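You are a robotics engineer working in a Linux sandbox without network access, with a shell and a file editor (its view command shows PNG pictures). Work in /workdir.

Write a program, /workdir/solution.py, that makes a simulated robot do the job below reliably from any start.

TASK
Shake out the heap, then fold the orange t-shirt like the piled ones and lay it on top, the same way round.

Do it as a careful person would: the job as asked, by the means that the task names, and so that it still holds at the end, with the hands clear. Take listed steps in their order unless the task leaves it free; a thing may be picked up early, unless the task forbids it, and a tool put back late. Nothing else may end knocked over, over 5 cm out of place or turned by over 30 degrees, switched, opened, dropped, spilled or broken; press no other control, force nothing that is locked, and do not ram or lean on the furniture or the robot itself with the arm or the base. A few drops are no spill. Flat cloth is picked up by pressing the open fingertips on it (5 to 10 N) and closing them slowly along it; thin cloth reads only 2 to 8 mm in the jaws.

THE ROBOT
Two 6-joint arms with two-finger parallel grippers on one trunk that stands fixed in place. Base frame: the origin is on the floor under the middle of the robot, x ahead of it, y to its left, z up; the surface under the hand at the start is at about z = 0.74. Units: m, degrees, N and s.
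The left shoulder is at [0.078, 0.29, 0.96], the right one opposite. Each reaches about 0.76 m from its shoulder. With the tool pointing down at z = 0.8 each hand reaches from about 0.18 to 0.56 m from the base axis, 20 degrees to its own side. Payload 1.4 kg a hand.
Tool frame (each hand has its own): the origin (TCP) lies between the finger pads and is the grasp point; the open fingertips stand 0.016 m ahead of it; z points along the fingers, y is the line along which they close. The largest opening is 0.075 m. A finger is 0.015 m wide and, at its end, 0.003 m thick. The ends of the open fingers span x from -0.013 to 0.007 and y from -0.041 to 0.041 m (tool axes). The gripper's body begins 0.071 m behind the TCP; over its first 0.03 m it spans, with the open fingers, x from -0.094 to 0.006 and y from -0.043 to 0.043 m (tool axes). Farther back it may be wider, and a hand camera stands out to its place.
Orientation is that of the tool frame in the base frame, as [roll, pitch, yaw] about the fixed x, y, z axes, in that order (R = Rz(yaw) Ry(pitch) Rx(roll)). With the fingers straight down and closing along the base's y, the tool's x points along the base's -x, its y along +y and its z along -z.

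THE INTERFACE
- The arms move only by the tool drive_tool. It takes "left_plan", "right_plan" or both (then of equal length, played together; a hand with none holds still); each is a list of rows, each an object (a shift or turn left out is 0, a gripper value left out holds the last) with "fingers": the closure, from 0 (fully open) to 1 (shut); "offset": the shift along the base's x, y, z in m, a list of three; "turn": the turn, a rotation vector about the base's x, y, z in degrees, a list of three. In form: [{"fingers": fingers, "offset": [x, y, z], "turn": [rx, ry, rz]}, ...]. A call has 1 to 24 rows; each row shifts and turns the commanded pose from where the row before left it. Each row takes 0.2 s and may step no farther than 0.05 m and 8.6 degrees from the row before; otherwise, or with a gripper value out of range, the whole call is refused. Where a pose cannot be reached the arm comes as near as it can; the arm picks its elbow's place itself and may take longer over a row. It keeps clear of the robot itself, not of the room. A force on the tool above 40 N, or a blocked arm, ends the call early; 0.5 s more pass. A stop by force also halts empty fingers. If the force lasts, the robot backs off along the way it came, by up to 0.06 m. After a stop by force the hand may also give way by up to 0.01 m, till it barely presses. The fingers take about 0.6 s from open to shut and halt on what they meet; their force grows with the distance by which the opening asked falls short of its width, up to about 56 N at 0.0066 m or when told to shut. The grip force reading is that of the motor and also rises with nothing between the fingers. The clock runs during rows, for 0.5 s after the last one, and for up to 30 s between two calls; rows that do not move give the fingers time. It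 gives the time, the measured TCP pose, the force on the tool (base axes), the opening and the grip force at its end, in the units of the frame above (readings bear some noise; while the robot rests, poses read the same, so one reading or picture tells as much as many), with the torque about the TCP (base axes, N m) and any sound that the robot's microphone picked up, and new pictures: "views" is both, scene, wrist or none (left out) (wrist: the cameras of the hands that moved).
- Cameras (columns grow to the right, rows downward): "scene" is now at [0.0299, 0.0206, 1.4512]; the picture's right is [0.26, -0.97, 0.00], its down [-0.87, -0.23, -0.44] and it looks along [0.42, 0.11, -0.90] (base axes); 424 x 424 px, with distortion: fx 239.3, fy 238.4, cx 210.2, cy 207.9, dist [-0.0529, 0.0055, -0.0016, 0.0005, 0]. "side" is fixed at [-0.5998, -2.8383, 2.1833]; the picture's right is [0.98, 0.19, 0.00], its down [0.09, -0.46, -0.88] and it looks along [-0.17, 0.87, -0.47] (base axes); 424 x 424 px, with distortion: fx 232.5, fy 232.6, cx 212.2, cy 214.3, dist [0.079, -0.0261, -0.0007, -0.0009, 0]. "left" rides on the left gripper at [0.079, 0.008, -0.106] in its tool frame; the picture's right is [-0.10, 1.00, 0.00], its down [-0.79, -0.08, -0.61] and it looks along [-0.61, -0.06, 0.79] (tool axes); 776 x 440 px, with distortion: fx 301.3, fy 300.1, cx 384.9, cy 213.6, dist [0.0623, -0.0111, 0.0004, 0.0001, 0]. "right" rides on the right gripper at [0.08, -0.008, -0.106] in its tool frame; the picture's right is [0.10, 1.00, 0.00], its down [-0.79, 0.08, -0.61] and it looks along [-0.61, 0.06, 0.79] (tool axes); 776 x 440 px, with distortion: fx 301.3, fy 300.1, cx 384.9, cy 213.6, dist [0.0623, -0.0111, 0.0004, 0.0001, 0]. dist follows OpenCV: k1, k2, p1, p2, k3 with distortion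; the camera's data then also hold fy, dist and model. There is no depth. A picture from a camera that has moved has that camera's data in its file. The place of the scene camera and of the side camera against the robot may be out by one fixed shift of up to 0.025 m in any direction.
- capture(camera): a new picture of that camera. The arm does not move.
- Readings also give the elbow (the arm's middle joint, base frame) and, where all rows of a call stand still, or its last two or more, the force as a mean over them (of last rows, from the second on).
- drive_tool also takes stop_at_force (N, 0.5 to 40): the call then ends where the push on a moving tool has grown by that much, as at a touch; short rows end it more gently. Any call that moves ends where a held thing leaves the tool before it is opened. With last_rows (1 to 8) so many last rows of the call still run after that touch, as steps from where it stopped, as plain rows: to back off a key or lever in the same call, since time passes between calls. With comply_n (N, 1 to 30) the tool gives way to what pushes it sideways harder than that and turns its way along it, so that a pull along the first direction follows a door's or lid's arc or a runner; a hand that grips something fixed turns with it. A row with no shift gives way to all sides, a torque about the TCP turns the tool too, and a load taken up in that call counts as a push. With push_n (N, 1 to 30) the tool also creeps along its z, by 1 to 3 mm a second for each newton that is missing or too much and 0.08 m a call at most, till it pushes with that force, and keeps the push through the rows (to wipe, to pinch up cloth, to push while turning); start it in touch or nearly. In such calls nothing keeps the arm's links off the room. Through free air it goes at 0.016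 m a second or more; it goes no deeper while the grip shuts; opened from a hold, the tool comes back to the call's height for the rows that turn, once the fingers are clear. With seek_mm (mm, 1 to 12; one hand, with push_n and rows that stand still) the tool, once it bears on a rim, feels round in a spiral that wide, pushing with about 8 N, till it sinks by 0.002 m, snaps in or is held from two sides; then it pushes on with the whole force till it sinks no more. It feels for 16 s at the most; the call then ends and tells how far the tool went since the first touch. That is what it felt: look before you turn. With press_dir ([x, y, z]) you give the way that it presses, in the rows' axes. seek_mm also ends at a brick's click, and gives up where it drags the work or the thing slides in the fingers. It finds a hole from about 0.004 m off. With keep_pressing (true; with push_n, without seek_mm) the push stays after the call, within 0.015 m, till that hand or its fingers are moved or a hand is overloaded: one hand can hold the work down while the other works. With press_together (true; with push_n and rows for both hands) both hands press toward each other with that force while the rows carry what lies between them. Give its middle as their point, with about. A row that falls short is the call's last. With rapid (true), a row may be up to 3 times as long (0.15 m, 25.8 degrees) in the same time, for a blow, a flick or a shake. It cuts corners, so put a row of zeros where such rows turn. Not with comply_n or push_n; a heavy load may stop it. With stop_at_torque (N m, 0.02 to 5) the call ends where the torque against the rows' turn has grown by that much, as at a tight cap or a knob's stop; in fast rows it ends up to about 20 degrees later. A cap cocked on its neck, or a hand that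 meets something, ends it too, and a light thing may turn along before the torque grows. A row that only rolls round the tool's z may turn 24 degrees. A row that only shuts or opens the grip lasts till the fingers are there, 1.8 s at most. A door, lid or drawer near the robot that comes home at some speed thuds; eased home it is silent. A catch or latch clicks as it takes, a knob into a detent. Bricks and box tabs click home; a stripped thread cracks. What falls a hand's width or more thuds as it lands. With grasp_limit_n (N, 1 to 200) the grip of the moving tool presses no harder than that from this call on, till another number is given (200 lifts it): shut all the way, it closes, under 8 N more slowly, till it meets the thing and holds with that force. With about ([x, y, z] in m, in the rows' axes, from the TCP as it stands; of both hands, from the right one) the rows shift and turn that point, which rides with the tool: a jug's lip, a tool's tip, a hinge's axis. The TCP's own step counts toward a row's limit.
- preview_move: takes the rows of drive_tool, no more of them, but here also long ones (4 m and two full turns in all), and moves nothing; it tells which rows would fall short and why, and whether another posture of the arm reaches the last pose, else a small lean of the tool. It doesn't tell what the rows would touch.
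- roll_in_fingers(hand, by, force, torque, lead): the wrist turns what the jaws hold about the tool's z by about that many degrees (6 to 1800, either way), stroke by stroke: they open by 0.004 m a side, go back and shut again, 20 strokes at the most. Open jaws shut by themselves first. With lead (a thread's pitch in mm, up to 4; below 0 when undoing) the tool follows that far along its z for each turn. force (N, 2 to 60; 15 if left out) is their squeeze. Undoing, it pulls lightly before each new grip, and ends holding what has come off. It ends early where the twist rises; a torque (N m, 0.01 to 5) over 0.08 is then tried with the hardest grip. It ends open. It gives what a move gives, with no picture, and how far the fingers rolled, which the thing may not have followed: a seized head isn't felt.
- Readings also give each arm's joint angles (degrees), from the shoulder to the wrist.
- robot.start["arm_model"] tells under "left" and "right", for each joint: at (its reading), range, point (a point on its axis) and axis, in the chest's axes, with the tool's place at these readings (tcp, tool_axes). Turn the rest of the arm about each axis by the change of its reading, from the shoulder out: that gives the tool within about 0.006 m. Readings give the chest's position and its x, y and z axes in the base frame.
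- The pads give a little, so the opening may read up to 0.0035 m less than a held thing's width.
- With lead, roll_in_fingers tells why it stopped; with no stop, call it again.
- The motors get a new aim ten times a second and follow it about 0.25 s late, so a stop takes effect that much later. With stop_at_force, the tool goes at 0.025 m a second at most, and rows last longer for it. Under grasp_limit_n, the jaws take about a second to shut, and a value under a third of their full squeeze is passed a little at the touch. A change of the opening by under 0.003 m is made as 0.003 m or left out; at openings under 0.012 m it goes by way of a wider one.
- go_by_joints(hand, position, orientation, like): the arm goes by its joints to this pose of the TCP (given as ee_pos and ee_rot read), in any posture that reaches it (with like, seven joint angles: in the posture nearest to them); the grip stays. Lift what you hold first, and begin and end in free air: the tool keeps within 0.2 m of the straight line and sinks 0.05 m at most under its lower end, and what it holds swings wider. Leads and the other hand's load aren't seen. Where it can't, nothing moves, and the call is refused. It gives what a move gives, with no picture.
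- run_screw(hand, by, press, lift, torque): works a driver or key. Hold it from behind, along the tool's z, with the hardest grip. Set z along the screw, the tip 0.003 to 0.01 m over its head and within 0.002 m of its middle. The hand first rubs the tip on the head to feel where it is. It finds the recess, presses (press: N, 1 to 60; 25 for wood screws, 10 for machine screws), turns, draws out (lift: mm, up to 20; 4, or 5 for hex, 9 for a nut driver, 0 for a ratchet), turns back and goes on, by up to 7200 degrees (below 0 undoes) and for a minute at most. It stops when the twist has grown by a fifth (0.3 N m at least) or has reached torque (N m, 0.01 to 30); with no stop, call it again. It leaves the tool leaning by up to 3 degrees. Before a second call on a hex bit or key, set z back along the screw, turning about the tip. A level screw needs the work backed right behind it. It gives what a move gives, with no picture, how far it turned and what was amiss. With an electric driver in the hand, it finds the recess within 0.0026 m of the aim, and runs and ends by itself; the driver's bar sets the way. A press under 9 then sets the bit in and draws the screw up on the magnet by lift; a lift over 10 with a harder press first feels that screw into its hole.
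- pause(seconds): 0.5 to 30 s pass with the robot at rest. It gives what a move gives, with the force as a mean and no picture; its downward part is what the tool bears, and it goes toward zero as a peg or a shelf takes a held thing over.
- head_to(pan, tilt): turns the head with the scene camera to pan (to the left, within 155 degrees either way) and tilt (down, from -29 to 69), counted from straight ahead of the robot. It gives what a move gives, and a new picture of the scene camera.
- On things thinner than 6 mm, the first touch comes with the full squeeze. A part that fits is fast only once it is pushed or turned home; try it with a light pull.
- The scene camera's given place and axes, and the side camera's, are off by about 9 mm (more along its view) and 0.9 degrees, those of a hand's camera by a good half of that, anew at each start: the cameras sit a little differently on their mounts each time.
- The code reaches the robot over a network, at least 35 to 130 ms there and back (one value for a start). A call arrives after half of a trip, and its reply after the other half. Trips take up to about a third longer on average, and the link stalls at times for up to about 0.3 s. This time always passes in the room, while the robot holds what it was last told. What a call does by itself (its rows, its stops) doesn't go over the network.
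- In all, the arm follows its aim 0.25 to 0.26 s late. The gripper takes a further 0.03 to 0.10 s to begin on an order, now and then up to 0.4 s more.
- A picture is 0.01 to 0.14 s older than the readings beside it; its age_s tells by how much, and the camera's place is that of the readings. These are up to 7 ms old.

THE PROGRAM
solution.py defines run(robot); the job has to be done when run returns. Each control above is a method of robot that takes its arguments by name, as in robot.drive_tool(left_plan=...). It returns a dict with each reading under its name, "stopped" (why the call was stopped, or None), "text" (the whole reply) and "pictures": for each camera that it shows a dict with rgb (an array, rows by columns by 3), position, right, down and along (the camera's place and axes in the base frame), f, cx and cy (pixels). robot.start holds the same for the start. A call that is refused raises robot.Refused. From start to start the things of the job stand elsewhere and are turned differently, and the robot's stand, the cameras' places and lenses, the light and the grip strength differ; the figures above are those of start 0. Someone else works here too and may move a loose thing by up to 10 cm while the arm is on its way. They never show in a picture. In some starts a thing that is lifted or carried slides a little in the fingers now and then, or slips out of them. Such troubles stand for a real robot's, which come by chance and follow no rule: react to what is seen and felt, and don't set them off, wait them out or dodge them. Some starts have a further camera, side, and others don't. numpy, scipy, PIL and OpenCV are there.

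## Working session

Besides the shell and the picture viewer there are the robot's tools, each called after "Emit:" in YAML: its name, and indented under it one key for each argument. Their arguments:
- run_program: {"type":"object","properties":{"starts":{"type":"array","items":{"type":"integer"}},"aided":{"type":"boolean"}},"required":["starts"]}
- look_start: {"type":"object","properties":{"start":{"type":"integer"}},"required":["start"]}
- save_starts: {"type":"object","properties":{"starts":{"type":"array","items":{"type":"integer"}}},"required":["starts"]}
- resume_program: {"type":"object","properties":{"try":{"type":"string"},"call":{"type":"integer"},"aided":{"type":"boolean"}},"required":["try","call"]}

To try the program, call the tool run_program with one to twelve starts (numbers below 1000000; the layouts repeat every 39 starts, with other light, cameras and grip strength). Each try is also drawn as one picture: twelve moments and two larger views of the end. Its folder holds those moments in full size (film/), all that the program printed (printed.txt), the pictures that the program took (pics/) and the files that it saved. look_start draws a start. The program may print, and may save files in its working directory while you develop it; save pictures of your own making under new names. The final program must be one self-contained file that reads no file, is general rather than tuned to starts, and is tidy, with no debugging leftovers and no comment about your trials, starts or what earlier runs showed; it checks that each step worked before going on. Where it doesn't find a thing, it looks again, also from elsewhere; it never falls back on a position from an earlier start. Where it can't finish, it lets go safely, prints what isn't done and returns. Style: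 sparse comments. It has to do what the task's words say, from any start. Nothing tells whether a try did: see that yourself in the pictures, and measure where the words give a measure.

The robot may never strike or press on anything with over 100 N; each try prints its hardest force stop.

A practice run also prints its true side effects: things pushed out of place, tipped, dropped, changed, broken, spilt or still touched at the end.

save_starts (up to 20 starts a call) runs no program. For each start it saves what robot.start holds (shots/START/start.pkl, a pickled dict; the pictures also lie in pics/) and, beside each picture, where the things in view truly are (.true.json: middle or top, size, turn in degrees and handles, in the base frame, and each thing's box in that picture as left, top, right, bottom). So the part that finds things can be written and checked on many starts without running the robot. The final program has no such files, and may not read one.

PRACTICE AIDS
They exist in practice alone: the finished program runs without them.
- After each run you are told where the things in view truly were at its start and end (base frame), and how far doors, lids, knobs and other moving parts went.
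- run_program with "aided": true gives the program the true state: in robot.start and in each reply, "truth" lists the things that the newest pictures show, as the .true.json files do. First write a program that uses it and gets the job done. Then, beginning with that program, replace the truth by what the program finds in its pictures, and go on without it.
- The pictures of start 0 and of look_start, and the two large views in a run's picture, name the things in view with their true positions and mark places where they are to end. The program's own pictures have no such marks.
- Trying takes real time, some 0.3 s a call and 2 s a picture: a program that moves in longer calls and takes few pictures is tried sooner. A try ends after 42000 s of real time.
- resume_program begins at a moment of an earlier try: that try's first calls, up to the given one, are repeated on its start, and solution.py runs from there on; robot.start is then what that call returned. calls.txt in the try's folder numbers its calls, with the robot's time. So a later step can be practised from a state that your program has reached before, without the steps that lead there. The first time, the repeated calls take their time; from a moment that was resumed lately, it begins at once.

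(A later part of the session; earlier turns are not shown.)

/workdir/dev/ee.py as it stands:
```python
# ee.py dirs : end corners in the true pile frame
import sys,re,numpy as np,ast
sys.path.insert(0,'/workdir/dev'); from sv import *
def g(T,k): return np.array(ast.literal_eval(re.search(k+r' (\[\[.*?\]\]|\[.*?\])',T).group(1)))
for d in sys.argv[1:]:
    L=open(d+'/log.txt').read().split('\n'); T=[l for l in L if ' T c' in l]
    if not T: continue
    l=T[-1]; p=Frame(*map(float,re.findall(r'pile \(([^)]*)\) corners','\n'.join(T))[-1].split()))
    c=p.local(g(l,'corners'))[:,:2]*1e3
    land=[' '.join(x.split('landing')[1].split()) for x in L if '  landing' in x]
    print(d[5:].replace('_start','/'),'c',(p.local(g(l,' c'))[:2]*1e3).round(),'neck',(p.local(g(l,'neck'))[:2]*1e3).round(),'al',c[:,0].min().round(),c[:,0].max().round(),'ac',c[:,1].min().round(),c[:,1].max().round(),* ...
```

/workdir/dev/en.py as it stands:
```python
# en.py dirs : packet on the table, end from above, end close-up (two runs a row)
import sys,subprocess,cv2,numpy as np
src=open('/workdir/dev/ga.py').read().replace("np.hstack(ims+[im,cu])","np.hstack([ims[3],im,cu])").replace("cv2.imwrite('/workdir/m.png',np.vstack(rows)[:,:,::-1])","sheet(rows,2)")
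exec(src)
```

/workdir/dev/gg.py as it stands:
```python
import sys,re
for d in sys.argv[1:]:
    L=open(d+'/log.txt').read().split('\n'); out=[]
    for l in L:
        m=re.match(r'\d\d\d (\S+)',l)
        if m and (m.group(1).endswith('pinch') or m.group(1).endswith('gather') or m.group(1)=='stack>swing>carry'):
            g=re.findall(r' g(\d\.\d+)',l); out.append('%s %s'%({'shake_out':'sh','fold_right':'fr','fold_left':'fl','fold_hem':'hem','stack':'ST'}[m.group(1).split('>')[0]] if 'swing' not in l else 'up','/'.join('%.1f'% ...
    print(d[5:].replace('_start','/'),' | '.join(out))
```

Emit:
run_program:
  starts: [303,304,248,312,314,315,317,318,319,322,323,324]
  aided: true

```text
start 303: the program ran to its end; ended at 315 s after 121 calls; force stops 0; side effects: none; picture: runs/063_start303/film.png
truly, at the start (base frame, m): orange baby t-shirt middle [0.396, 0.023, 0.742], its own corners (two of the hem, then the upper outer ends) [[0.25, 0.196, 0.742], [0.188, -0.066, 0.744], [0.434, -0.2, 0.743], [0.53, 0.207, 0.743]], the middle of its top edge [0.553, -0.014, 0.742], 100% lying open; folded teal t-shirt middle [0.285, -0.333, 0.794], turned -87.0 degrees; folded blue t-shirt middle [0.29, -0.33, 0.774], turned -86.0 degrees; folded cream t-shirt middle [0.287, -0.334, 0.754], turned -88.0 degrees; clothes tray middle [0.286, -0.333, 0.746], turned -87.0 degrees
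truly, at the end (base frame, m): orange baby t-shirt middle [0.268, -0.326, 0.817], its own corners (two of the hem, then the upper outer ends) [[0.313, -0.3, 0.806], [0.317, -0.383, 0.816], [0.257, -0.349, 0.809], [0.302, -0.31, 0.813]], the middle of its top edge [0.376, -0.312, 0.806], 31% lying open; folded teal t-shirt middle [0.285, -0.333, 0.794], turned -87.0 degrees; folded blue t-shirt middle [0.29, -0.33, 0.774], turned -86.0 degrees; folded cream t-shirt middle [0.287, -0.334, 0.754], turned -88.0 degrees; clothes tray middle [0.286, -0.333, 0.746], turned -87.0 degrees
Missed the fingers got no hold of the shirt
END c [-17.   8.] top 0.841 neck [92. 16.]

start 304: the program ran to its end; ended at 297 s after 116 calls; force stops 0; side effects: none; picture: runs/063_start304/film.png
truly, at the start (base frame, m): orange baby t-shirt middle [0.448, 0.187, 0.742], its own corners (two of the hem, then the upper outer ends) [[0.231, 0.25, 0.742], [0.325, -0.002, 0.744], [0.603, 0.022, 0.743], [0.457, 0.414, 0.743]], the middle of its top edge [0.599, 0.244, 0.742], 100% lying open; folded teal t-shirt middle [0.344, -0.212, 0.794], turned -79.0 degrees; folded blue t-shirt middle [0.348, -0.205, 0.774], turned -78.0 degrees; folded cream t-shirt middle [0.346, -0.209, 0.754], turned -79.0 degrees; clothes tray middle [0.345, -0.211, 0.746], turned -79.0 degrees
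truly, at the end (base frame, m): orange baby t-shirt middle [0.341, -0.211, 0.818], its own corners (two of the hem, then the upper outer ends) [[0.378, -0.198, 0.807], [0.391, -0.235, 0.809], [0.382, -0.246, 0.817], [0.36, -0.204, 0.813]], the middle of its top edge [0.435, -0.194, 0.792], 27% lying open; folded teal t-shirt middle [0.344, -0.212, 0.794], turned -79.0 degrees; folded blue t-shirt middle [0.348, -0.205, 0.774], turned -78.0 degrees; folded cream t-shirt middle [0.346, -0.209, 0.754], turned -79.0 degrees
END c [-3.  2.] top 0.839 neck [93.  0.]

start 248: the program ran to its end; ended at 272 s after 110 calls; force stops 0; side effects: none; picture: runs/063_start248/film.png
truly, at the start (base frame, m): orange baby t-shirt middle [0.467, 0.064, 0.742], its own corners (two of the hem, then the upper outer ends) [[0.28, 0.192, 0.742], [0.289, -0.077, 0.744], [0.561, -0.142, 0.743], [0.547, 0.276, 0.743]], the middle of its top edge [0.627, 0.07, 0.742], 100% lying open; folded teal t-shirt middle [0.372, -0.405, 0.794], turned -64.0 degrees; folded blue t-shirt middle [0.374, -0.4, 0.774], turned -64.0 degrees; folded cream t-shirt middle [0.373, -0.403, 0.754], turned -65.0 degrees; clothes tray middle [0.373, -0.404, 0.746], turned -64.0 degrees; pizza box right side middle [0.434, 0.102, 0.571], turned to 0.0 degrees (shut 90.0, open 0.0); pizza box middle [0.545, 0.102, 0.571], turned 180.0 degrees
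truly, at the end (base frame, m): orange baby t-shirt middle [0.376, -0.401, 0.817], its own corners (two of the hem, then the upper outer ends) [[0.413, -0.376, 0.818], [0.45, -0.404, 0.816], [0.391, -0.398, 0.828], [0.397, -0.386, 0.82]], the middle of its top edge [0.453, -0.355, 0.796], 30% lying open; folded teal t-shirt middle [0.372, -0.405, 0.794], turned -64.0 degrees; folded blue t-shirt middle [0.374, -0.4, 0.774], turned -64.0 degrees; folded cream t-shirt middle [0.373, -0.403, 0.754], turned -65.0 degrees; clothes tray middle [0.373, -0.404, 0.746], turned -64.0 degrees
truly, parts that move: pizza box right side turns from 90 (shut) to 0 (open) degrees: 0 at the start, 0 to 0 on the way, 0 at the end
END c [5. 2.] top 0.838 neck [95.  9.]

start 312: the program ran to its end; ended at 271 s after 108 calls; force stops 0; side effects: none; picture: runs/063_start312/film.png
truly, at the start (base frame, m): orange baby t-shirt middle [0.484, 0.076, 0.742], its own corners (two of the hem, then the upper outer ends) [[0.283, 0.18, 0.742], [0.325, -0.085, 0.744], [0.602, -0.117, 0.743], [0.538, 0.296, 0.743]], the middle of its top edge [0.643, 0.1, 0.742], 100% lying open; folded teal t-shirt middle [0.426, -0.403, 0.794], turned -96.0 degrees; folded blue t-shirt middle [0.429, -0.406, 0.774], turned -96.0 degrees; folded cream t-shirt middle [0.426, -0.41, 0.754], turned -97.0 degrees; clothes tray middle [0.428, -0.403, 0.746], turned -96.0 degrees
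truly, at the end (base frame, m): orange baby t-shirt middle [0.41, -0.402, 0.818], its own corners (two of the hem, then the upper outer ends) [[0.459, -0.382, 0.808], [0.479, -0.435, 0.816], [0.424, -0.386, 0.827], [0.431, -0.373, 0.816]], the middle of its top edge [0.502, -0.428, 0.806], 30% lying open; folded teal t-shirt middle [0.426, -0.403, 0.794], turned -96.0 degrees; folded blue t-shirt middle [0.429, -0.406, 0.774], turned -96.0 degrees; folded cream t-shirt middle [0.426, -0.41, 0.754], turned -97.0 degrees; clothes tray middle [0.428, -0.403, 0.746], turned -96.0 degrees
END c [-16.  -1.] top 0.843 neck [ 78. -17.]

start 314: the program ran to its end; ended at 276 s after 108 calls; force stops 0; side effects: none; picture: runs/063_start314/film.png
truly, at the start (base frame, m): orange baby t-shirt middle [0.505, 0.198, 0.742], its own corners (two of the hem, then the upper outer ends) [[0.307, 0.31, 0.742], [0.341, 0.043, 0.744], [0.617, 0.002, 0.743], [0.566, 0.417, 0.743]], the middle of its top edge [0.664, 0.218, 0.742], 100% lying open; folded teal t-shirt middle [0.42, -0.262, 0.794], turned -70.0 degrees; folded blue t-shirt middle [0.422, -0.254, 0.774], turned -70.0 degrees; folded cream t-shirt middle [0.421, -0.258, 0.754], turned -71.0 degrees; clothes tray middle [0.42, -0.261, 0.746], turned -71.0 degrees
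truly, at the end (base frame, m): orange baby t-shirt middle [0.42, -0.273, 0.818], its own corners (two of the hem, then the upper outer ends) [[0.454, -0.241, 0.808], [0.482, -0.336, 0.815], [0.467, -0.237, 0.806], [0.434, -0.255, 0.821]], the middle of its top edge [0.512, -0.235, 0.792], 32% lying open; folded teal t-shirt middle [0.419, -0.262, 0.794], turned -71.0 degrees
END c [ -3. -11.] top 0.838 neck [97. -5.]

start 315: the program ran to its end; ended at 309 s after 123 calls; force stops 0; side effects: none; picture: runs/063_start315/film.png
truly, at the start (base frame, m): orange baby t-shirt middle [0.412, 0.135, 0.742], its own corners (two of the hem, then the upper outer ends) [[0.251, 0.295, 0.742], [0.212, 0.029, 0.744], [0.468, -0.084, 0.743], [0.528, 0.33, 0.743]], the middle of its top edge [0.571, 0.112, 0.742], 100% lying open; folded teal t-shirt middle [0.327, -0.293, 0.794], turned -93.0 degrees; folded blue t-shirt middle [0.33, -0.294, 0.774], turned -92.0 degrees; folded cream t-shirt middle [0.327, -0.298, 0.754], turned -93.0 degrees; clothes tray middle [0.328, -0.293, 0.746], turned -93.0 degrees
truly, at the end (base frame, m): orange baby t-shirt middle [0.307, -0.287, 0.818], its own corners (two of the hem, then the upper outer ends) [[0.359, -0.255, 0.809], [0.375, -0.331, 0.82], [0.317, -0.284, 0.817], [0.336, -0.285, 0.813]], the middle of its top edge [0.397, -0.285, 0.806], 30% lying open; folded teal t-shirt middle [0.327, -0.293, 0.794], turned -93.0 degrees; folded blue t-shirt middle [0.33, -0.294, 0.774], turned -92.0 degrees; folded cream t-shirt middle [0.327, -0.298, 0.754], turned -93.0 degrees; clothes tray middle [0.328, -0.293, 0.746], turned -93.0 degrees
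END c [-20.   5.] top 0.839 neck [69. 12.]

start 317: the program ran to its end; ended at 304 s after 121 calls; force stops 0; side effects: none; picture: runs/063_start317/film.png
truly, at the start (base frame, m): orange baby t-shirt middle [0.421, 0.04, 0.742], its own corners (two of the hem, then the upper outer ends) [[0.236, 0.171, 0.742], [0.241, -0.098, 0.744], [0.512, -0.167, 0.743], [0.504, 0.251, 0.743]], the middle of its top edge [0.581, 0.043, 0.742], 100% lying open; folded teal t-shirt middle [0.394, -0.364, 0.794], turned -112.0 degrees; folded blue t-shirt middle [0.396, -0.371, 0.774], turned -112.0 degrees; folded cream t-shirt middle [0.392, -0.372, 0.754], turned -113.0 degrees; clothes tray middle [0.395, -0.364, 0.746], turned -112.0 degrees
truly, at the end (base frame, m): orange baby t-shirt middle [0.374, -0.362, 0.819], its own corners (two of the hem, then the upper outer ends) [[0.413, -0.411, 0.812], [0.414, -0.406, 0.807], [0.385, -0.341, 0.831], [0.391, -0.364, 0.814]], the middle of its top edge [0.461, -0.389, 0.806], 27% lying open; folded teal t-shirt middle [0.394, -0.364, 0.794], turned -112.0 degrees; folded blue t-shirt middle [0.396, -0.371, 0.774], turned -112.0 degrees; folded cream t-shirt middle [0.392, -0.372, 0.754], turned -113.0 degrees; clothes tray middle [0.395, -0.364, 0.746], turned -112.0 degrees
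Missed the fingers got no hold of the fold
END c [-19.  -6.] top 0.841 neck [71.  2.]

start 318: the program ran to its end; ended at 289 s after 116 calls; force stops 0; side effects: none; picture: runs/063_start318/film.png
truly, at the start (base frame, m): orange baby t-shirt middle [0.439, 0.16, 0.742], its own corners (two of the hem, then the upper outer ends) [[0.285, 0.325, 0.742], [0.236, 0.06, 0.744], [0.488, -0.062, 0.743], [0.563, 0.349, 0.743]], the middle of its top edge [0.598, 0.131, 0.742], 100% lying open; folded teal t-shirt middle [0.344, -0.264, 0.794], turned -90.0 degrees; folded blue t-shirt middle [0.348, -0.263, 0.774], turned -90.0 degrees; folded cream t-shirt middle [0.344, -0.267, 0.754], turned -91.0 degrees; clothes tray middle [0.345, -0.263, 0.746], turned -90.0 degrees
truly, at the end (base frame, m): orange baby t-shirt middle [0.329, -0.265, 0.818], its own corners (two of the hem, then the upper outer ends) [[0.387, -0.253, 0.819], [0.38, -0.292, 0.81], [0.347, -0.253, 0.828], [0.35, -0.257, 0.815]], the middle of its top edge [0.424, -0.246, 0.806], 29% lying open; folded teal t-shirt middle [0.344, -0.264, 0.794], turned -90.0 degrees; folded blue t-shirt middle [0.348, -0.263, 0.774], turned -90.0 degrees; folded cream t-shirt middle [0.344, -0.267, 0.754], turned -91.0 degrees; clothes tray middle [0.345, -0.263, 0.746], turned -90.0 degrees
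Missed the fingers got no hold of the fold
END c [-15.  -1.] top 0.841 neck [80. 18.]

start 319: the program ran to its end; ended at 294 s after 113 calls; force stops 0; side effects: none; picture: runs/063_start319/film.png
truly, at the start (base frame, m): orange baby t-shirt middle [0.445, 0.087, 0.742], its own corners (two of the hem, then the upper outer ends) [[0.227, 0.146, 0.742], [0.325, -0.104, 0.744], [0.603, -0.075, 0.743], [0.45, 0.314, 0.743]], the middle of its top edge [0.595, 0.147, 0.742], 100% lying open; folded teal t-shirt middle [0.385, -0.342, 0.794], turned -74.0 degrees; folded blue t-shirt middle [0.389, -0.335, 0.774], turned -74.0 degrees; folded cream t-shirt middle [0.387, -0.338, 0.754], turned -75.0 degrees; clothes tray middle [0.386, -0.341, 0.746], turned -74.0 degrees
truly, at the end (base frame, m): orange baby t-shirt middle [0.387, -0.318, 0.82], its own corners (two of the hem, then the upper outer ends) [[0.432, -0.307, 0.808], [0.412, -0.301, 0.81], [0.407, -0.329, 0.813], [0.409, -0.3, 0.817]], the middle of its top edge [0.477, -0.321, 0.792], 25% lying open; folded teal t-shirt middle [0.385, -0.342, 0.794], turned -74.0 degrees; folded blue t-shirt middle [0.389, -0.335, 0.774], turned -74.0 degrees; folded cream t-shirt middle [0.387, -0.339, 0.754], turned -75.0 degrees; clothes tray middle [0.386, -0.341, 0.746], turned -74.0 degrees
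END c [ 9. 23.] top 0.844 neck [94. -5.]

start 322: the program ran to its end; ended at 283 s after 113 calls; force stops 0; side effects: none; picture: runs/063_start322/film.png
truly, at the start (base frame, m): orange baby t-shirt middle [0.402, 0.195, 0.742], its own corners (two of the hem, then the upper outer ends) [[0.199, 0.295, 0.742], [0.248, 0.03, 0.744], [0.526, 0.005, 0.743], [0.451, 0.416, 0.743]], the middle of its top edge [0.561, 0.224, 0.742], 100% lying open; folded teal t-shirt middle [0.368, -0.249, 0.794], turned -89.0 degrees; folded blue t-shirt middle [0.373, -0.247, 0.774], turned -89.0 degrees; folded cream t-shirt middle [0.369, -0.251, 0.754], turned -90.0 degrees; clothes tray middle [0.369, -0.248, 0.746], turned -89.0 degrees
truly, at the end (base frame, m): orange baby t-shirt middle [0.351, -0.251, 0.819], its own corners (two of the hem, then the upper outer ends) [[0.396, -0.226, 0.806], [0.409, -0.315, 0.81], [0.392, -0.223, 0.826], [0.365, -0.235, 0.815]], the middle of its top edge [0.454, -0.248, 0.806], 29% lying open; folded teal t-shirt middle [0.368, -0.249, 0.794], turned -89.0 degrees; folded blue t-shirt middle [0.373, -0.247, 0.774], turned -89.0 degrees; folded cream t-shirt middle [0.369, -0.251, 0.754], turned -90.0 degrees; clothes tray middle [0.369, -0.249, 0.746], turned -89.0 degrees
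END c [-17.  -2.] top 0.844 neck [86. -1.]

start 323: the program ran to its end; ended at 286 s after 114 calls; force stops 0; side effects: none; picture: runs/063_start323/film.png
truly, at the start (base frame, m): orange baby t-shirt middle [0.477, 0.036, 0.742], its own corners (two of the hem, then the upper outer ends) [[0.341, 0.217, 0.742], [0.265, -0.041, 0.744], [0.502, -0.189, 0.743], [0.621, 0.211, 0.743]], the middle of its top edge [0.632, -0.01, 0.742], 100% lying open; folded teal t-shirt middle [0.493, -0.383, 0.794], turned -81.0 degrees; folded blue t-shirt middle [0.497, -0.376, 0.774], turned -80.0 degrees; folded cream t-shirt middle [0.495, -0.379, 0.754], turned -81.0 degrees; clothes tray middle [0.494, -0.382, 0.746], turned -81.0 degrees
truly, at the end (base frame, m): orange baby t-shirt middle [0.486, -0.386, 0.818], its own corners (two of the hem, then the upper outer ends) [[0.531, -0.379, 0.811], [0.543, -0.423, 0.818], [0.499, -0.378, 0.82], [0.505, -0.352, 0.813]], the middle of its top edge [0.584, -0.371, 0.801], 30% lying open; folded teal t-shirt middle [0.493, -0.383, 0.794], turned -81.0 degrees; folded blue t-shirt middle [0.497, -0.376, 0.774], turned -80.0 degrees; folded cream t-shirt middle [0.495, -0.379, 0.754], turned -81.0 degrees; clothes tray middle [0.494, -0.382, 0.746], turned -81.0 degrees
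END c [-7. -2.] top 0.839 neck [92. -2.]

start 324: the program ran to its end; ended at 287 s after 112 calls; force stops 0; side effects: none; picture: runs/063_start324/film.png
truly, at the start (base frame, m): orange baby t-shirt middle [0.427, 0.252, 0.742], its own corners (two of the hem, then the upper outer ends) [[0.304, 0.442, 0.742], [0.21, 0.19, 0.744], [0.436, 0.025, 0.743], [0.583, 0.417, 0.743]], the middle of its top edge [0.578, 0.195, 0.742], 100% lying open; folded teal t-shirt middle [0.368, -0.177, 0.794], turned -100.0 degrees; folded blue t-shirt middle [0.371, -0.183, 0.774], turned -99.0 degrees; folded cream t-shirt middle [0.368, -0.186, 0.754], turned -101.0 degrees; clothes tray middle [0.369, -0.176, 0.746], turned -100.0 degrees
truly, at the end (base frame, m): orange baby t-shirt middle [0.338, -0.181, 0.821], its own corners (two of the hem, then the upper outer ends) [[0.412, -0.195, 0.811], [0.381, -0.183, 0.81], [0.373, -0.162, 0.832], [0.346, -0.186, 0.819]], the middle of its top edge [0.428, -0.174, 0.806], 25% lying open
```

```bash
cd /workdir; python3 dev/ee.py runs/063_start*; python3 dev/pk5.py runs/063_start*/peek*.pkl; python3 dev/gg.py runs/063_start* | sed 's/sh.*hem/hem/'; python3 dev/en.py runs/063_start*
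```

```text
063/248 c [5. 2.] neck [95.  9.] al -77.0 89.0 ac -85.0 89.0 [-20. 0. 34.] [ 12. 5. -72.]
063/303 c [-17.   8.] neck [92. 16.] al -103.0 97.0 ac -63.0 93.0 [ 9. 13. -118.]
063/304 c [-3.  2.] neck [93.  0.] al -82.0 96.0 ac -69.0 70.0 [ -7. -1. 308.] [-10. 3. 75.] [ 4. 3. 41.]
063/312 c [-16.  -1.] neck [ 78. -17.] al -96.0 73.0 ac -87.0 69.0 [ -14. -1. -329.] [ -8. -2. -322.] [ 1. -2. -196.]
063/314 c [ -3. -11.] neck [97. -5.] al -86.0 92.0 ac -84.0 72.0 [ 20. 1. -306.] [ 16. -3. -59.]
063/315 c [-20.   5.] neck [69. 12.] al -106.0 72.0 ac -76.0 96.0 [-20. 2. 228.] [ 14. 6. 110.] [14. 4. 4.]
063/317 c [-19.  -6.] neck [71.  2.] al -102.0 67.0 ac -77.0 85.0 [ -3. 1. -45.]
063/318 c [-15.  -1.] neck [80. 18.] al -98.0 82.0 ac -70.0 91.0 [-2. 1. 53.]
063/319 c [ 9. 23.] neck [94. -5.] al -80.0 107.0 ac -76.0 89.0 [-10. 5. 218.] [ -5. 8. 200.] [ 2. 1. 14.]
063/322 c [-17.  -2.] neck [86. -1.] al -95.0 79.0 ac -77.0 77.0 [-6. -1. 35.]
063/323 c [-7. -2.] neck [92. -2.] al -91.0 86.0 ac -79.0 81.0 [ 12. 8. -192.]
063/324 c [-25.   5.] neck [64. 23.] al -99.0 79.0 ac -66.0 91.0 [ -6. -0. 186.]
063/248:1 none
063/248:2  ahead   12 (  16) aside    5 (   2) turn -0.06 ( 0.05) neck    7
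063/303:1  ahead    9 (  -3) aside   13 (   5) turn -0.12 ( 0.03) neck    9
063/304:1  ahead   -7 ( -18) aside   -1 (   2) turn  0.33 ( 0.29) neck   30
063/304:2  ahead  -10 (  -5) aside    3 (   1) turn  0.07 ( 0.05) neck    5
063/304:3  ahead    4 (   3) aside    3 (   0) turn  0.03 (-0.02) neck   -1
063/312:1  ahead  -14 ( -22) aside   -1 (  -3) turn -0.39 (-0.25) neck  -27
063/312:2  ahead   -8 ( -15) aside   -2 (  -1) turn -0.33 (-0.19) neck  -19
063/312:3  ahead    1 (  -8) aside   -2 (   0) turn -0.16 (-0.20) neck  -19
063/314:1  ahead   20 (   4) aside    1 ( -12) turn -0.30 (-0.09) neck  -21
063/314:2  ahead   16 (   7) aside   -3 ( -11) turn -0.06 ( 0.05) neck   -7
063/315:1  ahead  -12 ( -24) aside    2 (  10) turn  0.20 ( 0.17) neck   24
063/315:2  ahead   14 (  -3) aside    6 (  11) turn  0.13 ( 0.10) neck   19
063/315:3  ahead   14 (  -3) aside    4 (   4) turn -0.02 ( 0.06) neck    9
063/317:1  ahead   -3 ( -13) aside    1 (  -5) turn -0.04 ( 0.09) neck    3
063/318:1  ahead   -2 (  -9) aside    1 (   1) turn  0.06 ( 0.20) neck   20
063/319:1  ahead  -10 (  -2) aside    5 (  35) turn  0.21 ( 0.01) neck   36
063/319:2  ahead   -5 (   7) aside    8 (  28) turn  0.19 (-0.21) neck    9
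063/319:3  ahead    2 (  11) aside    1 (  21) turn  0.00 (-0.35) neck   -9
063/322:1  ahead   -6 ( -11) aside   -1 (  -2) turn  0.03 (-0.03) neck   -5
063/323:1  ahead   12 (   3) aside    8 (   1) turn -0.17 (-0.04) neck   -3
063/324:1  ahead   -6 ( -18) aside   -0 (   5) turn  0.18 ( 0.24) neck   26
[ 0.711 -0.006] 0.0078
[1.185e+00 1.000e-03] 0.0102
[0.52  0.003] 0.132
063/248 hem 3.7/2.8 | ST 8.2/7.2 | up 7.8/7.0
063/303 hem 4.6/3.4 | ST 7.0/6.7 | up 6.7/6.2
063/304 hem 4.1/4.3 | ST 6.4/7.1 | up 6.4/7.0
063/312 hem 4.2/3.0 | ST 7.2/7.2 | up 6.8/6.8
063/314 hem 1.8/5.1 | ST 7.8/8.1 | up 7.5/7.8
063/315 hem 3.8/3.2 | ST 7.8/7.3 | up 7.3/7.0
063/317 hem 4.7/5.0 | ST 4.3/7.3 | ST 7.0/5.7 | up 6.7/5.5
063/318 hem 5.6/2.9 | ST 6.7/4.6 | ST 6.3/6.5 | up 6.0/6.5
063/319 hem 5.1/5.4 | ST 8.1/6.5 | up 7.6/6.5
063/322 hem 3.5/3.8 | ST 7.3/6.7 | up 7.0/6.5
063/323 hem 4.5/4.5 | ST 7.6/7.1 | up 7.1/6.9
063/324 hem 5.1/5.5 | ST 6.4/6.0 | up 6.0/4.3
```

View /workdir/m.png

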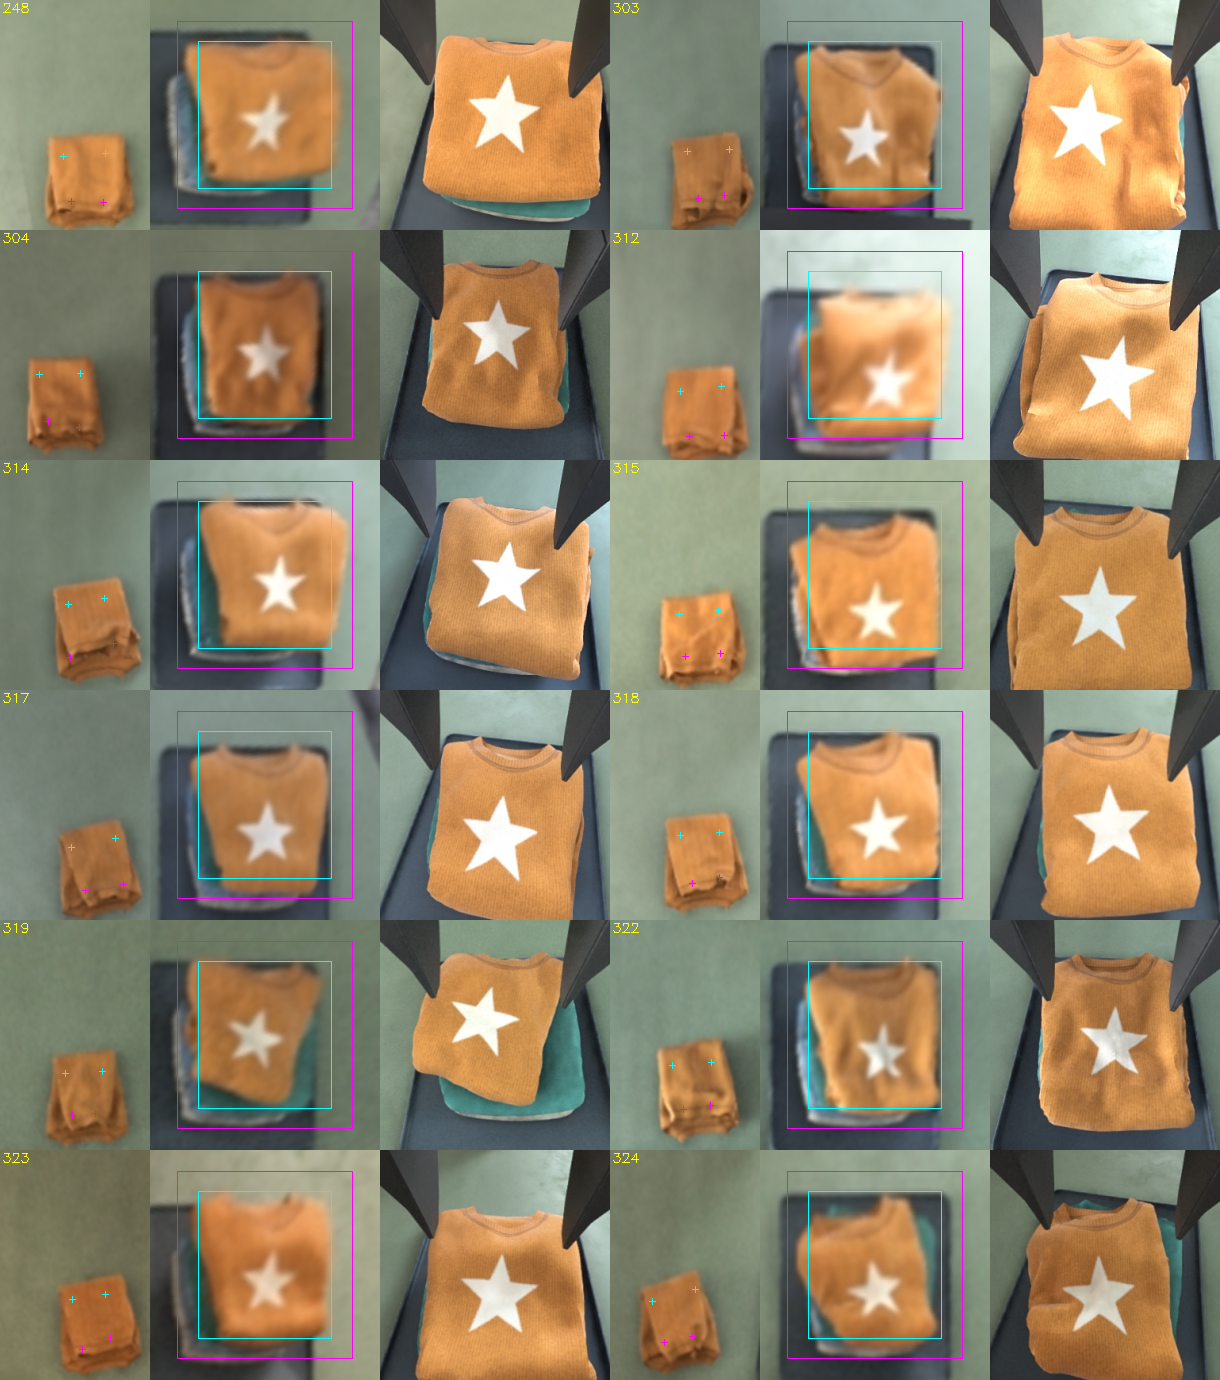

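```bash
cd /workdir; python3 dev/pk3.py runs/063_start{319,324,315,304,312,317,318,322}/peek*.pkl; awk '/state 5/{f=1} f' runs/063_start319/log.txt | cut -c1-200 | head -50
```

```text
319:1  neck    89    36 c    -2    35 rot    0 | scene      -      | star   -24     5 side   30 (12) far  -15 slope   11  dtip [ 8. -1. -0.]
319:2  neck    95     9 c     7    28 rot  -12 | scene      -      | star   -19    11 side   16 (12) far  -13 slope   17  dtip [ 8. -0. -0.]
319:3  neck    94    -9 c    11    21 rot  -20 | scene      -      | star   -12    -0 side    5 (12) far   -8 slope    6  dtip [ 8. -0. -0.]
324:1  neck    68    26 c   -18     5 rot   13 | scene      -      | star   -20    -2 side   28 (12) far  -21 slope   13  dtip [6. 0. 0.]
315:1  neck    61    24 c   -24    10 rot   10 | scene      -      | star   -26     1 side   12 (12) far  -18 slope   21  dtip [-9. -2.  0.]
315:2  neck    83    19 c    -3    11 rot    6 | scene      -      | star    -0     8 side   10 (12) far   -2 slope   15  dtip [-9. -3.  0.]
315:3  neck    85     9 c    -3     4 rot    4 | scene      -      | star    -0     4 side    1 (12) far   -4 slope    9  dtip [-8. -3.  0.]
304:1  neck    75    30 c   -18     2 rot   17 | scene      -      | star   -21    -4 side   25 (12) far  -12 slope   20  dtip [ 1. -2.  0.]
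304:2  neck    93     5 c    -5     1 rot    3 | scene      -      | star   -24     3 side   14 (12) far  -11 slope   11  dtip [ 2. -3.  0.]
304:3  neck    95    -1 c     3     0 rot   -1 | scene      -      | star   -10     2 side   13 (12) far   -4 slope    7  dtip [ 1. -3.  0.]
312:1  neck    70   -27 c   -22    -3 rot  -14 | scene      -      | star   -28    -3 side  -10 (9) far  -15 slope   -6  dtip [-9. -1. -0.]
312:2  neck    78   -19 c   -15    -1 rot  -11 | scene      -      | star   -22    -5 side   -8 (11) far  -14 slope  -10  dtip [-9. -2. -0.]
312:3  neck    85   -19 c    -8     0 rot  -12 | scene      -      | star   -13    -6 side  -10 (8) far   -6 slope  -12  dtip [-9. -3.  0.]
317:1  neck    80     3 c   -13    -5 rot    5 | scene      -      | star   -17    -0 side    2 (12) far  -19 slope    2  dtip [ 2. -2.  0.]
318:1  neck    85    20 c    -9     1 rot   11 | scene      -      | star   -16     0 side   10 (12) far  -13 slope   10  dtip [4. 1. 0.]
322:1  neck    90    -5 c   -11    -2 rot   -2 | scene      -      | star   -20    -3 side    4 (12) far  -12 slope    8  dtip [ 7. -4.  0.]
    see: pile (0.382 -0.343 16.0) state 5 area 0.0250 box (0.349 0.057 1.4) 0.180 x 0.146 | pile err [-3.  0.] 0.0
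       wish {'left': [0.414, 0.102], 'right': [0.426, 0.013]}
073 stack>straddle>set_down>set_down>travel t=198/1507 | l [0.416 0.13  0.863] e[5 3 4] F[4 1 1] g0.0321 | r [ 0.427 -0.014  0.862] e[-2 -2  3] F[-10  -3   0] g0.0321
074 stack>straddle>set_down>set_down t=199/1508 | l [0.419 0.103 0.804] e[5 0 6] F[0 1 2] g0.0559 | r [0.424 0.012 0.803] e[-2 -1  4] F[-3 -2  2] g0.0562
075 stack>straddle>set_down>set_down>press t=203/1541 | l [0.415 0.104 0.748] e[ 6 -4  8] F[1 0 4] g0.0559 | r [0.426 0.014 0.752] e[ 3  7 16] F[-2  0  4] g0.0559
      T c [0.36, 0.059, 0.755] top 0.796 open 0.26 neck [0.273, 0.052, 0.742] own [[0.303, 0.024, 0.76], [0.304, 0.079, 0.762], [0.353, 0.045, 0.764], [0.356, 0.074, 0.764]] pile (0.385 -0.342 16.0) c
       changed 0.001
       stand left off [3. 1. 1.] rot(tool) [3.  0.3 2.6] slope -15.5 agree 1.00 at [0.418 0.104] cpu 0.1
       stand right off [ 7. -8.  7.] rot(tool) [18.3 11.1 13.3] slope -34.7 agree 0.95 at [0.433 0.006] cpu 0.1
076 stack>straddle>set_down>set_down t=204/1559 | l [0.412 0.104 0.78 ] e[ 3  2 -4] F[ 3  0 -2] g0.0559 | r [0.417 0.019 0.781] e[-2 -2 -8] F[ 5  2 -3] g0.0562
077 stack>straddle>set_down>set_down>press t=208/1601 | l [0.411 0.102 0.748] e[ 8 -6 10] F[0 0 4] g0.0559 | r [0.42  0.022 0.753] e[ 3  7 15] F[2 1 4] g0.0559
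      T c [0.359, 0.059, 0.755] top 0.796 open 0.26 neck [0.273, 0.052, 0.742] own [[0.302, 0.023, 0.759], [0.303, 0.078, 0.762], [0.352, 0.044, 0.764], [0.356, 0.073, 0.764]] pile (0.385 -0.342 16.0)
       stand left off [3. 1. 1.] rot(tool) [0. 0. 0.] slope -14.9 agree 1.00 at [0.414 0.102] cpu 0.1
       stand right off [ 4. -8.  3.] rot(tool) [11.1  7.6 10.5] slope -28.4 agree 0.94 at [0.424 0.014] cpu 0.1
078 stack>straddle>grounded      t=209/1623 | l [0.411 0.102 0.748] e[ 6 -3  7] F[ 3 -1  2] g0.0559 | r [0.419 0.023 0.753] e[1 5 9] F[-1 -1  2] g0.0559
079 stack>gather                 t=211/1682 | l [0.402 0.099 0.748] e[12 -9 12] F[2 0 4] g0.0081 | r [0.407 0.025 0.746] e[5 5 8] F[5 1 2] g0.0065
080 stack>swing>carry            t=215/1782 | l [0.332 0.099 0.983] e[ 0 -2 -5] F[ 2 -1 -2] g0.0076 | r [0.342 0.012 0.978] e[-2  0 -8] F[-3  0 -4] g0.0065
      T c [0.329, 0.067, 0.931] top 1.011 open 0.09 neck [0.33, 0.079, 0.837] own [[0.313, 0.058, 0.868], [0.312, 0.095, 0.883], [0.324, 0.053, 0.92], [0.318, 0.082, 0.929]] pile (0.385 -0.342 16.0) c
081 stack>drape>swing>carry      t=219/1896 | l [ 0.44  -0.27   0.994] e[1 0 1] F[-4 12 -1] g0.0076 | r [ 0.447 -0.358  0.98 ] e[-4  1 -1] F[-2  3  0] g0.0062
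      T c [0.455, -0.298, 0.937] top 1.006 open 0.11 neck [0.478, -0.287, 0.85] own [[0.45, -0.3, 0.868], [0.446, -0.27, 0.88], [0.45, -0.307, 0.921], [0.448, -0.279, 0.932]] pile (0.385 -0.342 16.0) 
082 stack>drape>swing>carry      t=223/2007 | l [ 0.318 -0.289  0.841] e[ 3 -3 10] F[-2 10  2] g0.0076 | r [ 0.335 -0.371  0.83 ] e[-1  2  1] F[1 2 1] g0.0062
      T c [0.376, -0.308, 0.825] top 0.86 open 0.23 neck [0.464, -0.284, 0.804] own [[0.426, -0.303, 0.809], [0.402, -0.276, 0.812], [0.388, -0.322, 0.826], [0.377, -0.295, 0.826]] pile (0.385 -0.342 
083 stack>drape>landing>landing>landing>peek>carry t=225/2075 | l [ 0.318 -0.29   0.836] e[ 3 -3  5] F[ 0  0 -1] g0.0076 | r [ 0.333 -0.371  0.834] e[-4  2  0] F[-2  4  0] g0.0062
      T c [0.373, -0.309, 0.824] top 0.866 open 0.22 neck [0.461, -0.283, 0.81] own [[0.425, -0.302, 0.809], [0.4, -0.276, 0.812], [0.386, -0.322, 0.826], [0.374, -0.295, 0.825]] pile (0.385 -0.342 16
084 stack>drape>landing>landing>landing>peek>carry t=227/2131 | l [ 0.318 -0.29   0.841] e[ 3 -3 10] F[ 1 -3  0] g0.0076 | r [ 0.334 -0.373  0.83 ] e[-2  0  1] F[1 1 2] g0.0062
       landing [-10.   5. 218.]
085 stack>drape>swing>carry      t=230/2230 | l [ 0.445 -0.273  0.972] e[ -3  -3 -11] F[ 1 -4 -2] g0.0076 | r [ 0.455 -0.357  0.981] e[ -5   1 -10] F[-1  0 -3] g0.0062
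      T c [0.463, -0.309, 0.925] top 1.003 open 0.12 neck [0.503, -0.312, 0.842] own [[0.455, -0.314, 0.853], [0.444, -0.297, 0.863], [0.449, -0.324, 0.89], [0.454, -0.298, 0.9]] pile (0.385 -0.342 16
086 stack>drape>swing>carry      t=234/2353 | l [ 0.338 -0.287  0.844] e[ 3 -3 13] F[ 1 -2  2] g0.0076 | r [ 0.335 -0.373  0.831] e[-1  1  2] F[2 0 0] g0.0062
      T c [0.385, -0.313, 0.824] top 0.86 open 0.24 neck [0.474, -0.306, 0.792] own [[0.424, -0.302, 0.808], [0.406, -0.288, 0.811], [0.396, -0.323, 0.819], [0.398, -0.298, 0.819]] pile (0.385 -0.342 
087 stack>drape>landing>landing>landing>peek>carry t=236/2430 | l [ 0.338 -0.287  0.843] e[ 3 -3 12] F[ 1 -1  2] g0.0076 | r [ 0.334 -0.372  0.836] e[-2  2  1] F[-1  3  0] g0.0062
      T c [0.384, -0.313, 0.825] top 0.868 open 0.23 neck [0.474, -0.307, 0.794] own [[0.424, -0.302, 0.808], [0.406, -0.288, 0.811], [0.396, -0.323, 0.818], [0.397, -0.298, 0.82]] pile (0.385 -0.342 
088 stack>drape>landing>landing>landing>peek>carry t=237/2490 | l [ 0.337 -0.287  0.843] e[ 3 -3 12] F[-1  0  1] g0.0076 | r [ 0.333 -0.372  0.828] e[-3  2 -2] F[ 1  1 -1] g0.0059
       landing [ -5.   8. 200.]
089 stack>drape>swing>carry      t=240/2588 | l [ 0.453 -0.277  0.969] e[-1 -4 -5] F[-2  3 -2] g0.0076 | r [ 0.46  -0.36   0.988] e[ -5   1 -12] F[-2  2 -3] g0.0059
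      T c [0.47, -0.316, 0.927] top 1.009 open 0.13 neck [0.513, -0.325, 0.847] own [[0.46, -0.317, 0.852], [0.447, -0.312, 0.866], [0.454, -0.336, 0.883], [0.459, -0.306, 0.887]] pile (0.385 -0.342 1
090 stack>drape>swing>carry      t=245/2700 | l [ 0.351 -0.291  0.845] e[ 3 -4 14] F[0 1 2] g0.0076 | r [ 0.333 -0.377  0.832] e[0 1 2] F[2 0 0] g0.0059
      T c [0.391, -0.319, 0.824] top 0.86 open 0.24 neck [0.478, -0.323, 0.793] own [[0.433, -0.307, 0.808], [0.413, -0.301, 0.809], [0.407, -0.329, 0.813], [0.411, -0.3, 0.816]] pile (0.385 -0.342 16
091 stack>drape>landing>landing>landing>peek>carry t=247/2769 | l [ 0.351 -0.291  0.845] e[ 3 -4 14] F[0 0 2] g0.0076 | r [ 0.331 -0.376  0.836] e[-2  2  1] F[-2  3  0] g0.0059
      T c [0.39, -0.319, 0.824] top 0.867 open 0.23 neck [0.478, -0.325, 0.796] own [[0.433, -0.307, 0.808], [0.412, -0.301, 0.809], [0.407, -0.329, 0.813], [0.411, -0.3, 0.816]] pile (0.385 -0.342 16
092 stack>drape>landing>landing>landing>peek>carry t=248/2824 | l [ 0.351 -0.291  0.845] e[ 3 -4 14] F[0 0 2] g0.0076 | r [ 0.33  -0.377  0.828] e[-3  2 -1] F[0 1 2] g0.0059
       landing [ 2.  1. 14.]
093 stack>drape                  t=255/2940 | l [ 0.35  -0.288  0.841] e[ 2 -1  0] F[-1  3 -1] g0.0305 | r [ 0.328 -0.376  0.834] e[-4  2 -6] F[ 0  0 -3] g0.0300
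094 stack>drape>let_go           t=256/2959 | l [ 0.351 -0.288  0.841] e[ 2 -1  0] F[ 0 -1  0] g0.0305 | r [ 0.328 -0.376  0.834] e[-4  2 -6] F[ 1  0 -2] g0.0300
095 stack>drape>let_go           t=258/3001 | l [ 0.325 -0.24   0.925] e[ 0 -2 -4] F[ 0 -3 -2] g0.0305 | r [ 0.302 -0.422  0.929] e[-2  3 -3] F[ 2 -2 -2] g0.0300
096 look>park>travel             t=263/3007 | l [0.253 0.524 0.959] e[ 3  4 -1] F[-1 -1 -1] g0.0305 | r [ 0.198 -0.578  0.979] e[-2  2 -1] F[-1  3 -2] g0.0300
097 look                         t=0/3007
      T c [0.39, -0.318, 0.824] top 0.856 open 0.24 neck [0.479, -0.323, 0.79] own [[0.433, -0.307, 0.808], [0.413, -0.301, 0.81], [0.407, -0.329, 0.813], [0.411, -0.3, 0.816]] pile (0.385 -0.342 16.0
    see: pile (0.378 -0.324 7.4) state 6 area 0.0240 | pile err [-2. 20.] -8.6
098 pat>travel                   t=265/3009 | r [ 0.351 -0.327  0.923] e[-2  0  2] F[-4  0  0] g0.0300
```

View /workdir/m.png

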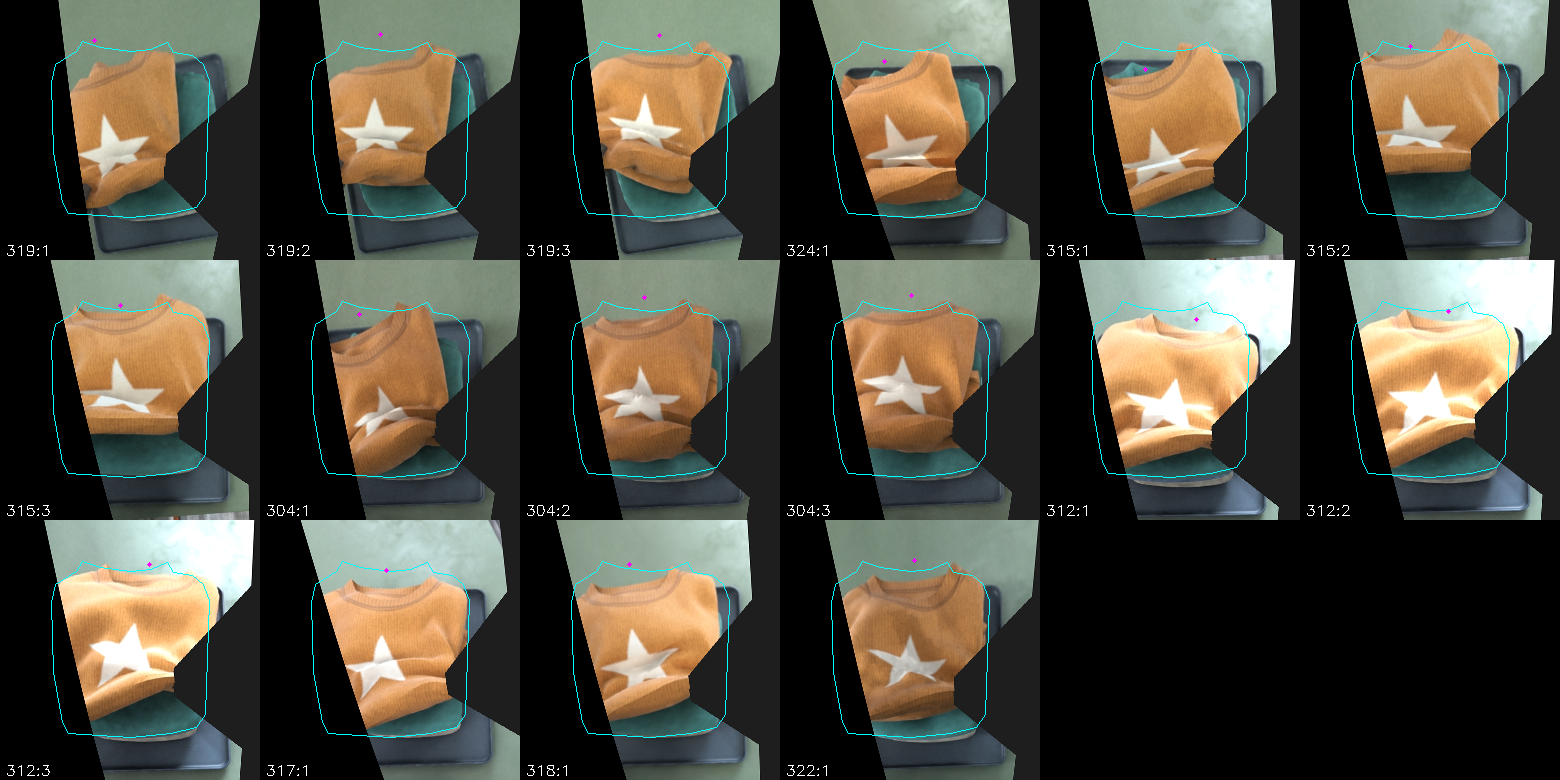

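```bash
cd /workdir; ls runs/063_start319/pics | grep scene.png | tr '\n' ' '; ls runs/062_start303/pics | wc -l; cat runs/063_start319/pics/$(ls runs/063_start319/pics | grep scene.json | tail -1) | cut -c1-700; for d in runs/06[0123]_start*; do echo -n "$d "; grep "see: pile" $d/log.txt | grep -E "state [56]" | sed 's/.*see: pile \(([^)]*)\).*/\1/' | tail -3 | head -2 | tr '\n' ' '; echo; done | awk '$2!=$5 || $3!=$6'
```

```text
000_scene.png 002_scene.png 007_scene.png 017_scene.png 021_scene.png 022_scene.png 037_scene.png 046_scene.png 050_scene.png 055_scene.png 060_scene.png 064_scene.png 069_scene.png 074_scene.png 077_scene.png 084_scene.png 085_scene.png 090_scene.png 093_scene.png 098_scene.png 099_scene.png 100_scene.png 103_scene.png 104_scene.png 107_scene.png 108_scene.png 116_scene.png 130_scene.png 133_scene.png 170
{"position": [0.0353, -0.0115, 1.4539], "right": [-0.1403, -0.9901, 0.0], "down": [-0.8742, 0.1239, -0.4695], "along": [0.4649, -0.0659, -0.8829], "f": 228.4, "cx": 210.2, "cy": 207.9, "fy": 227.6, "dist": [-0.0529, 0.0055, -0.0016, 0.0005, 0], "model": "radial", "age_s": 0.043}
runs/063_start319 (0.382 -0.343 16.0) (0.378 -0.324 7.4) 
```

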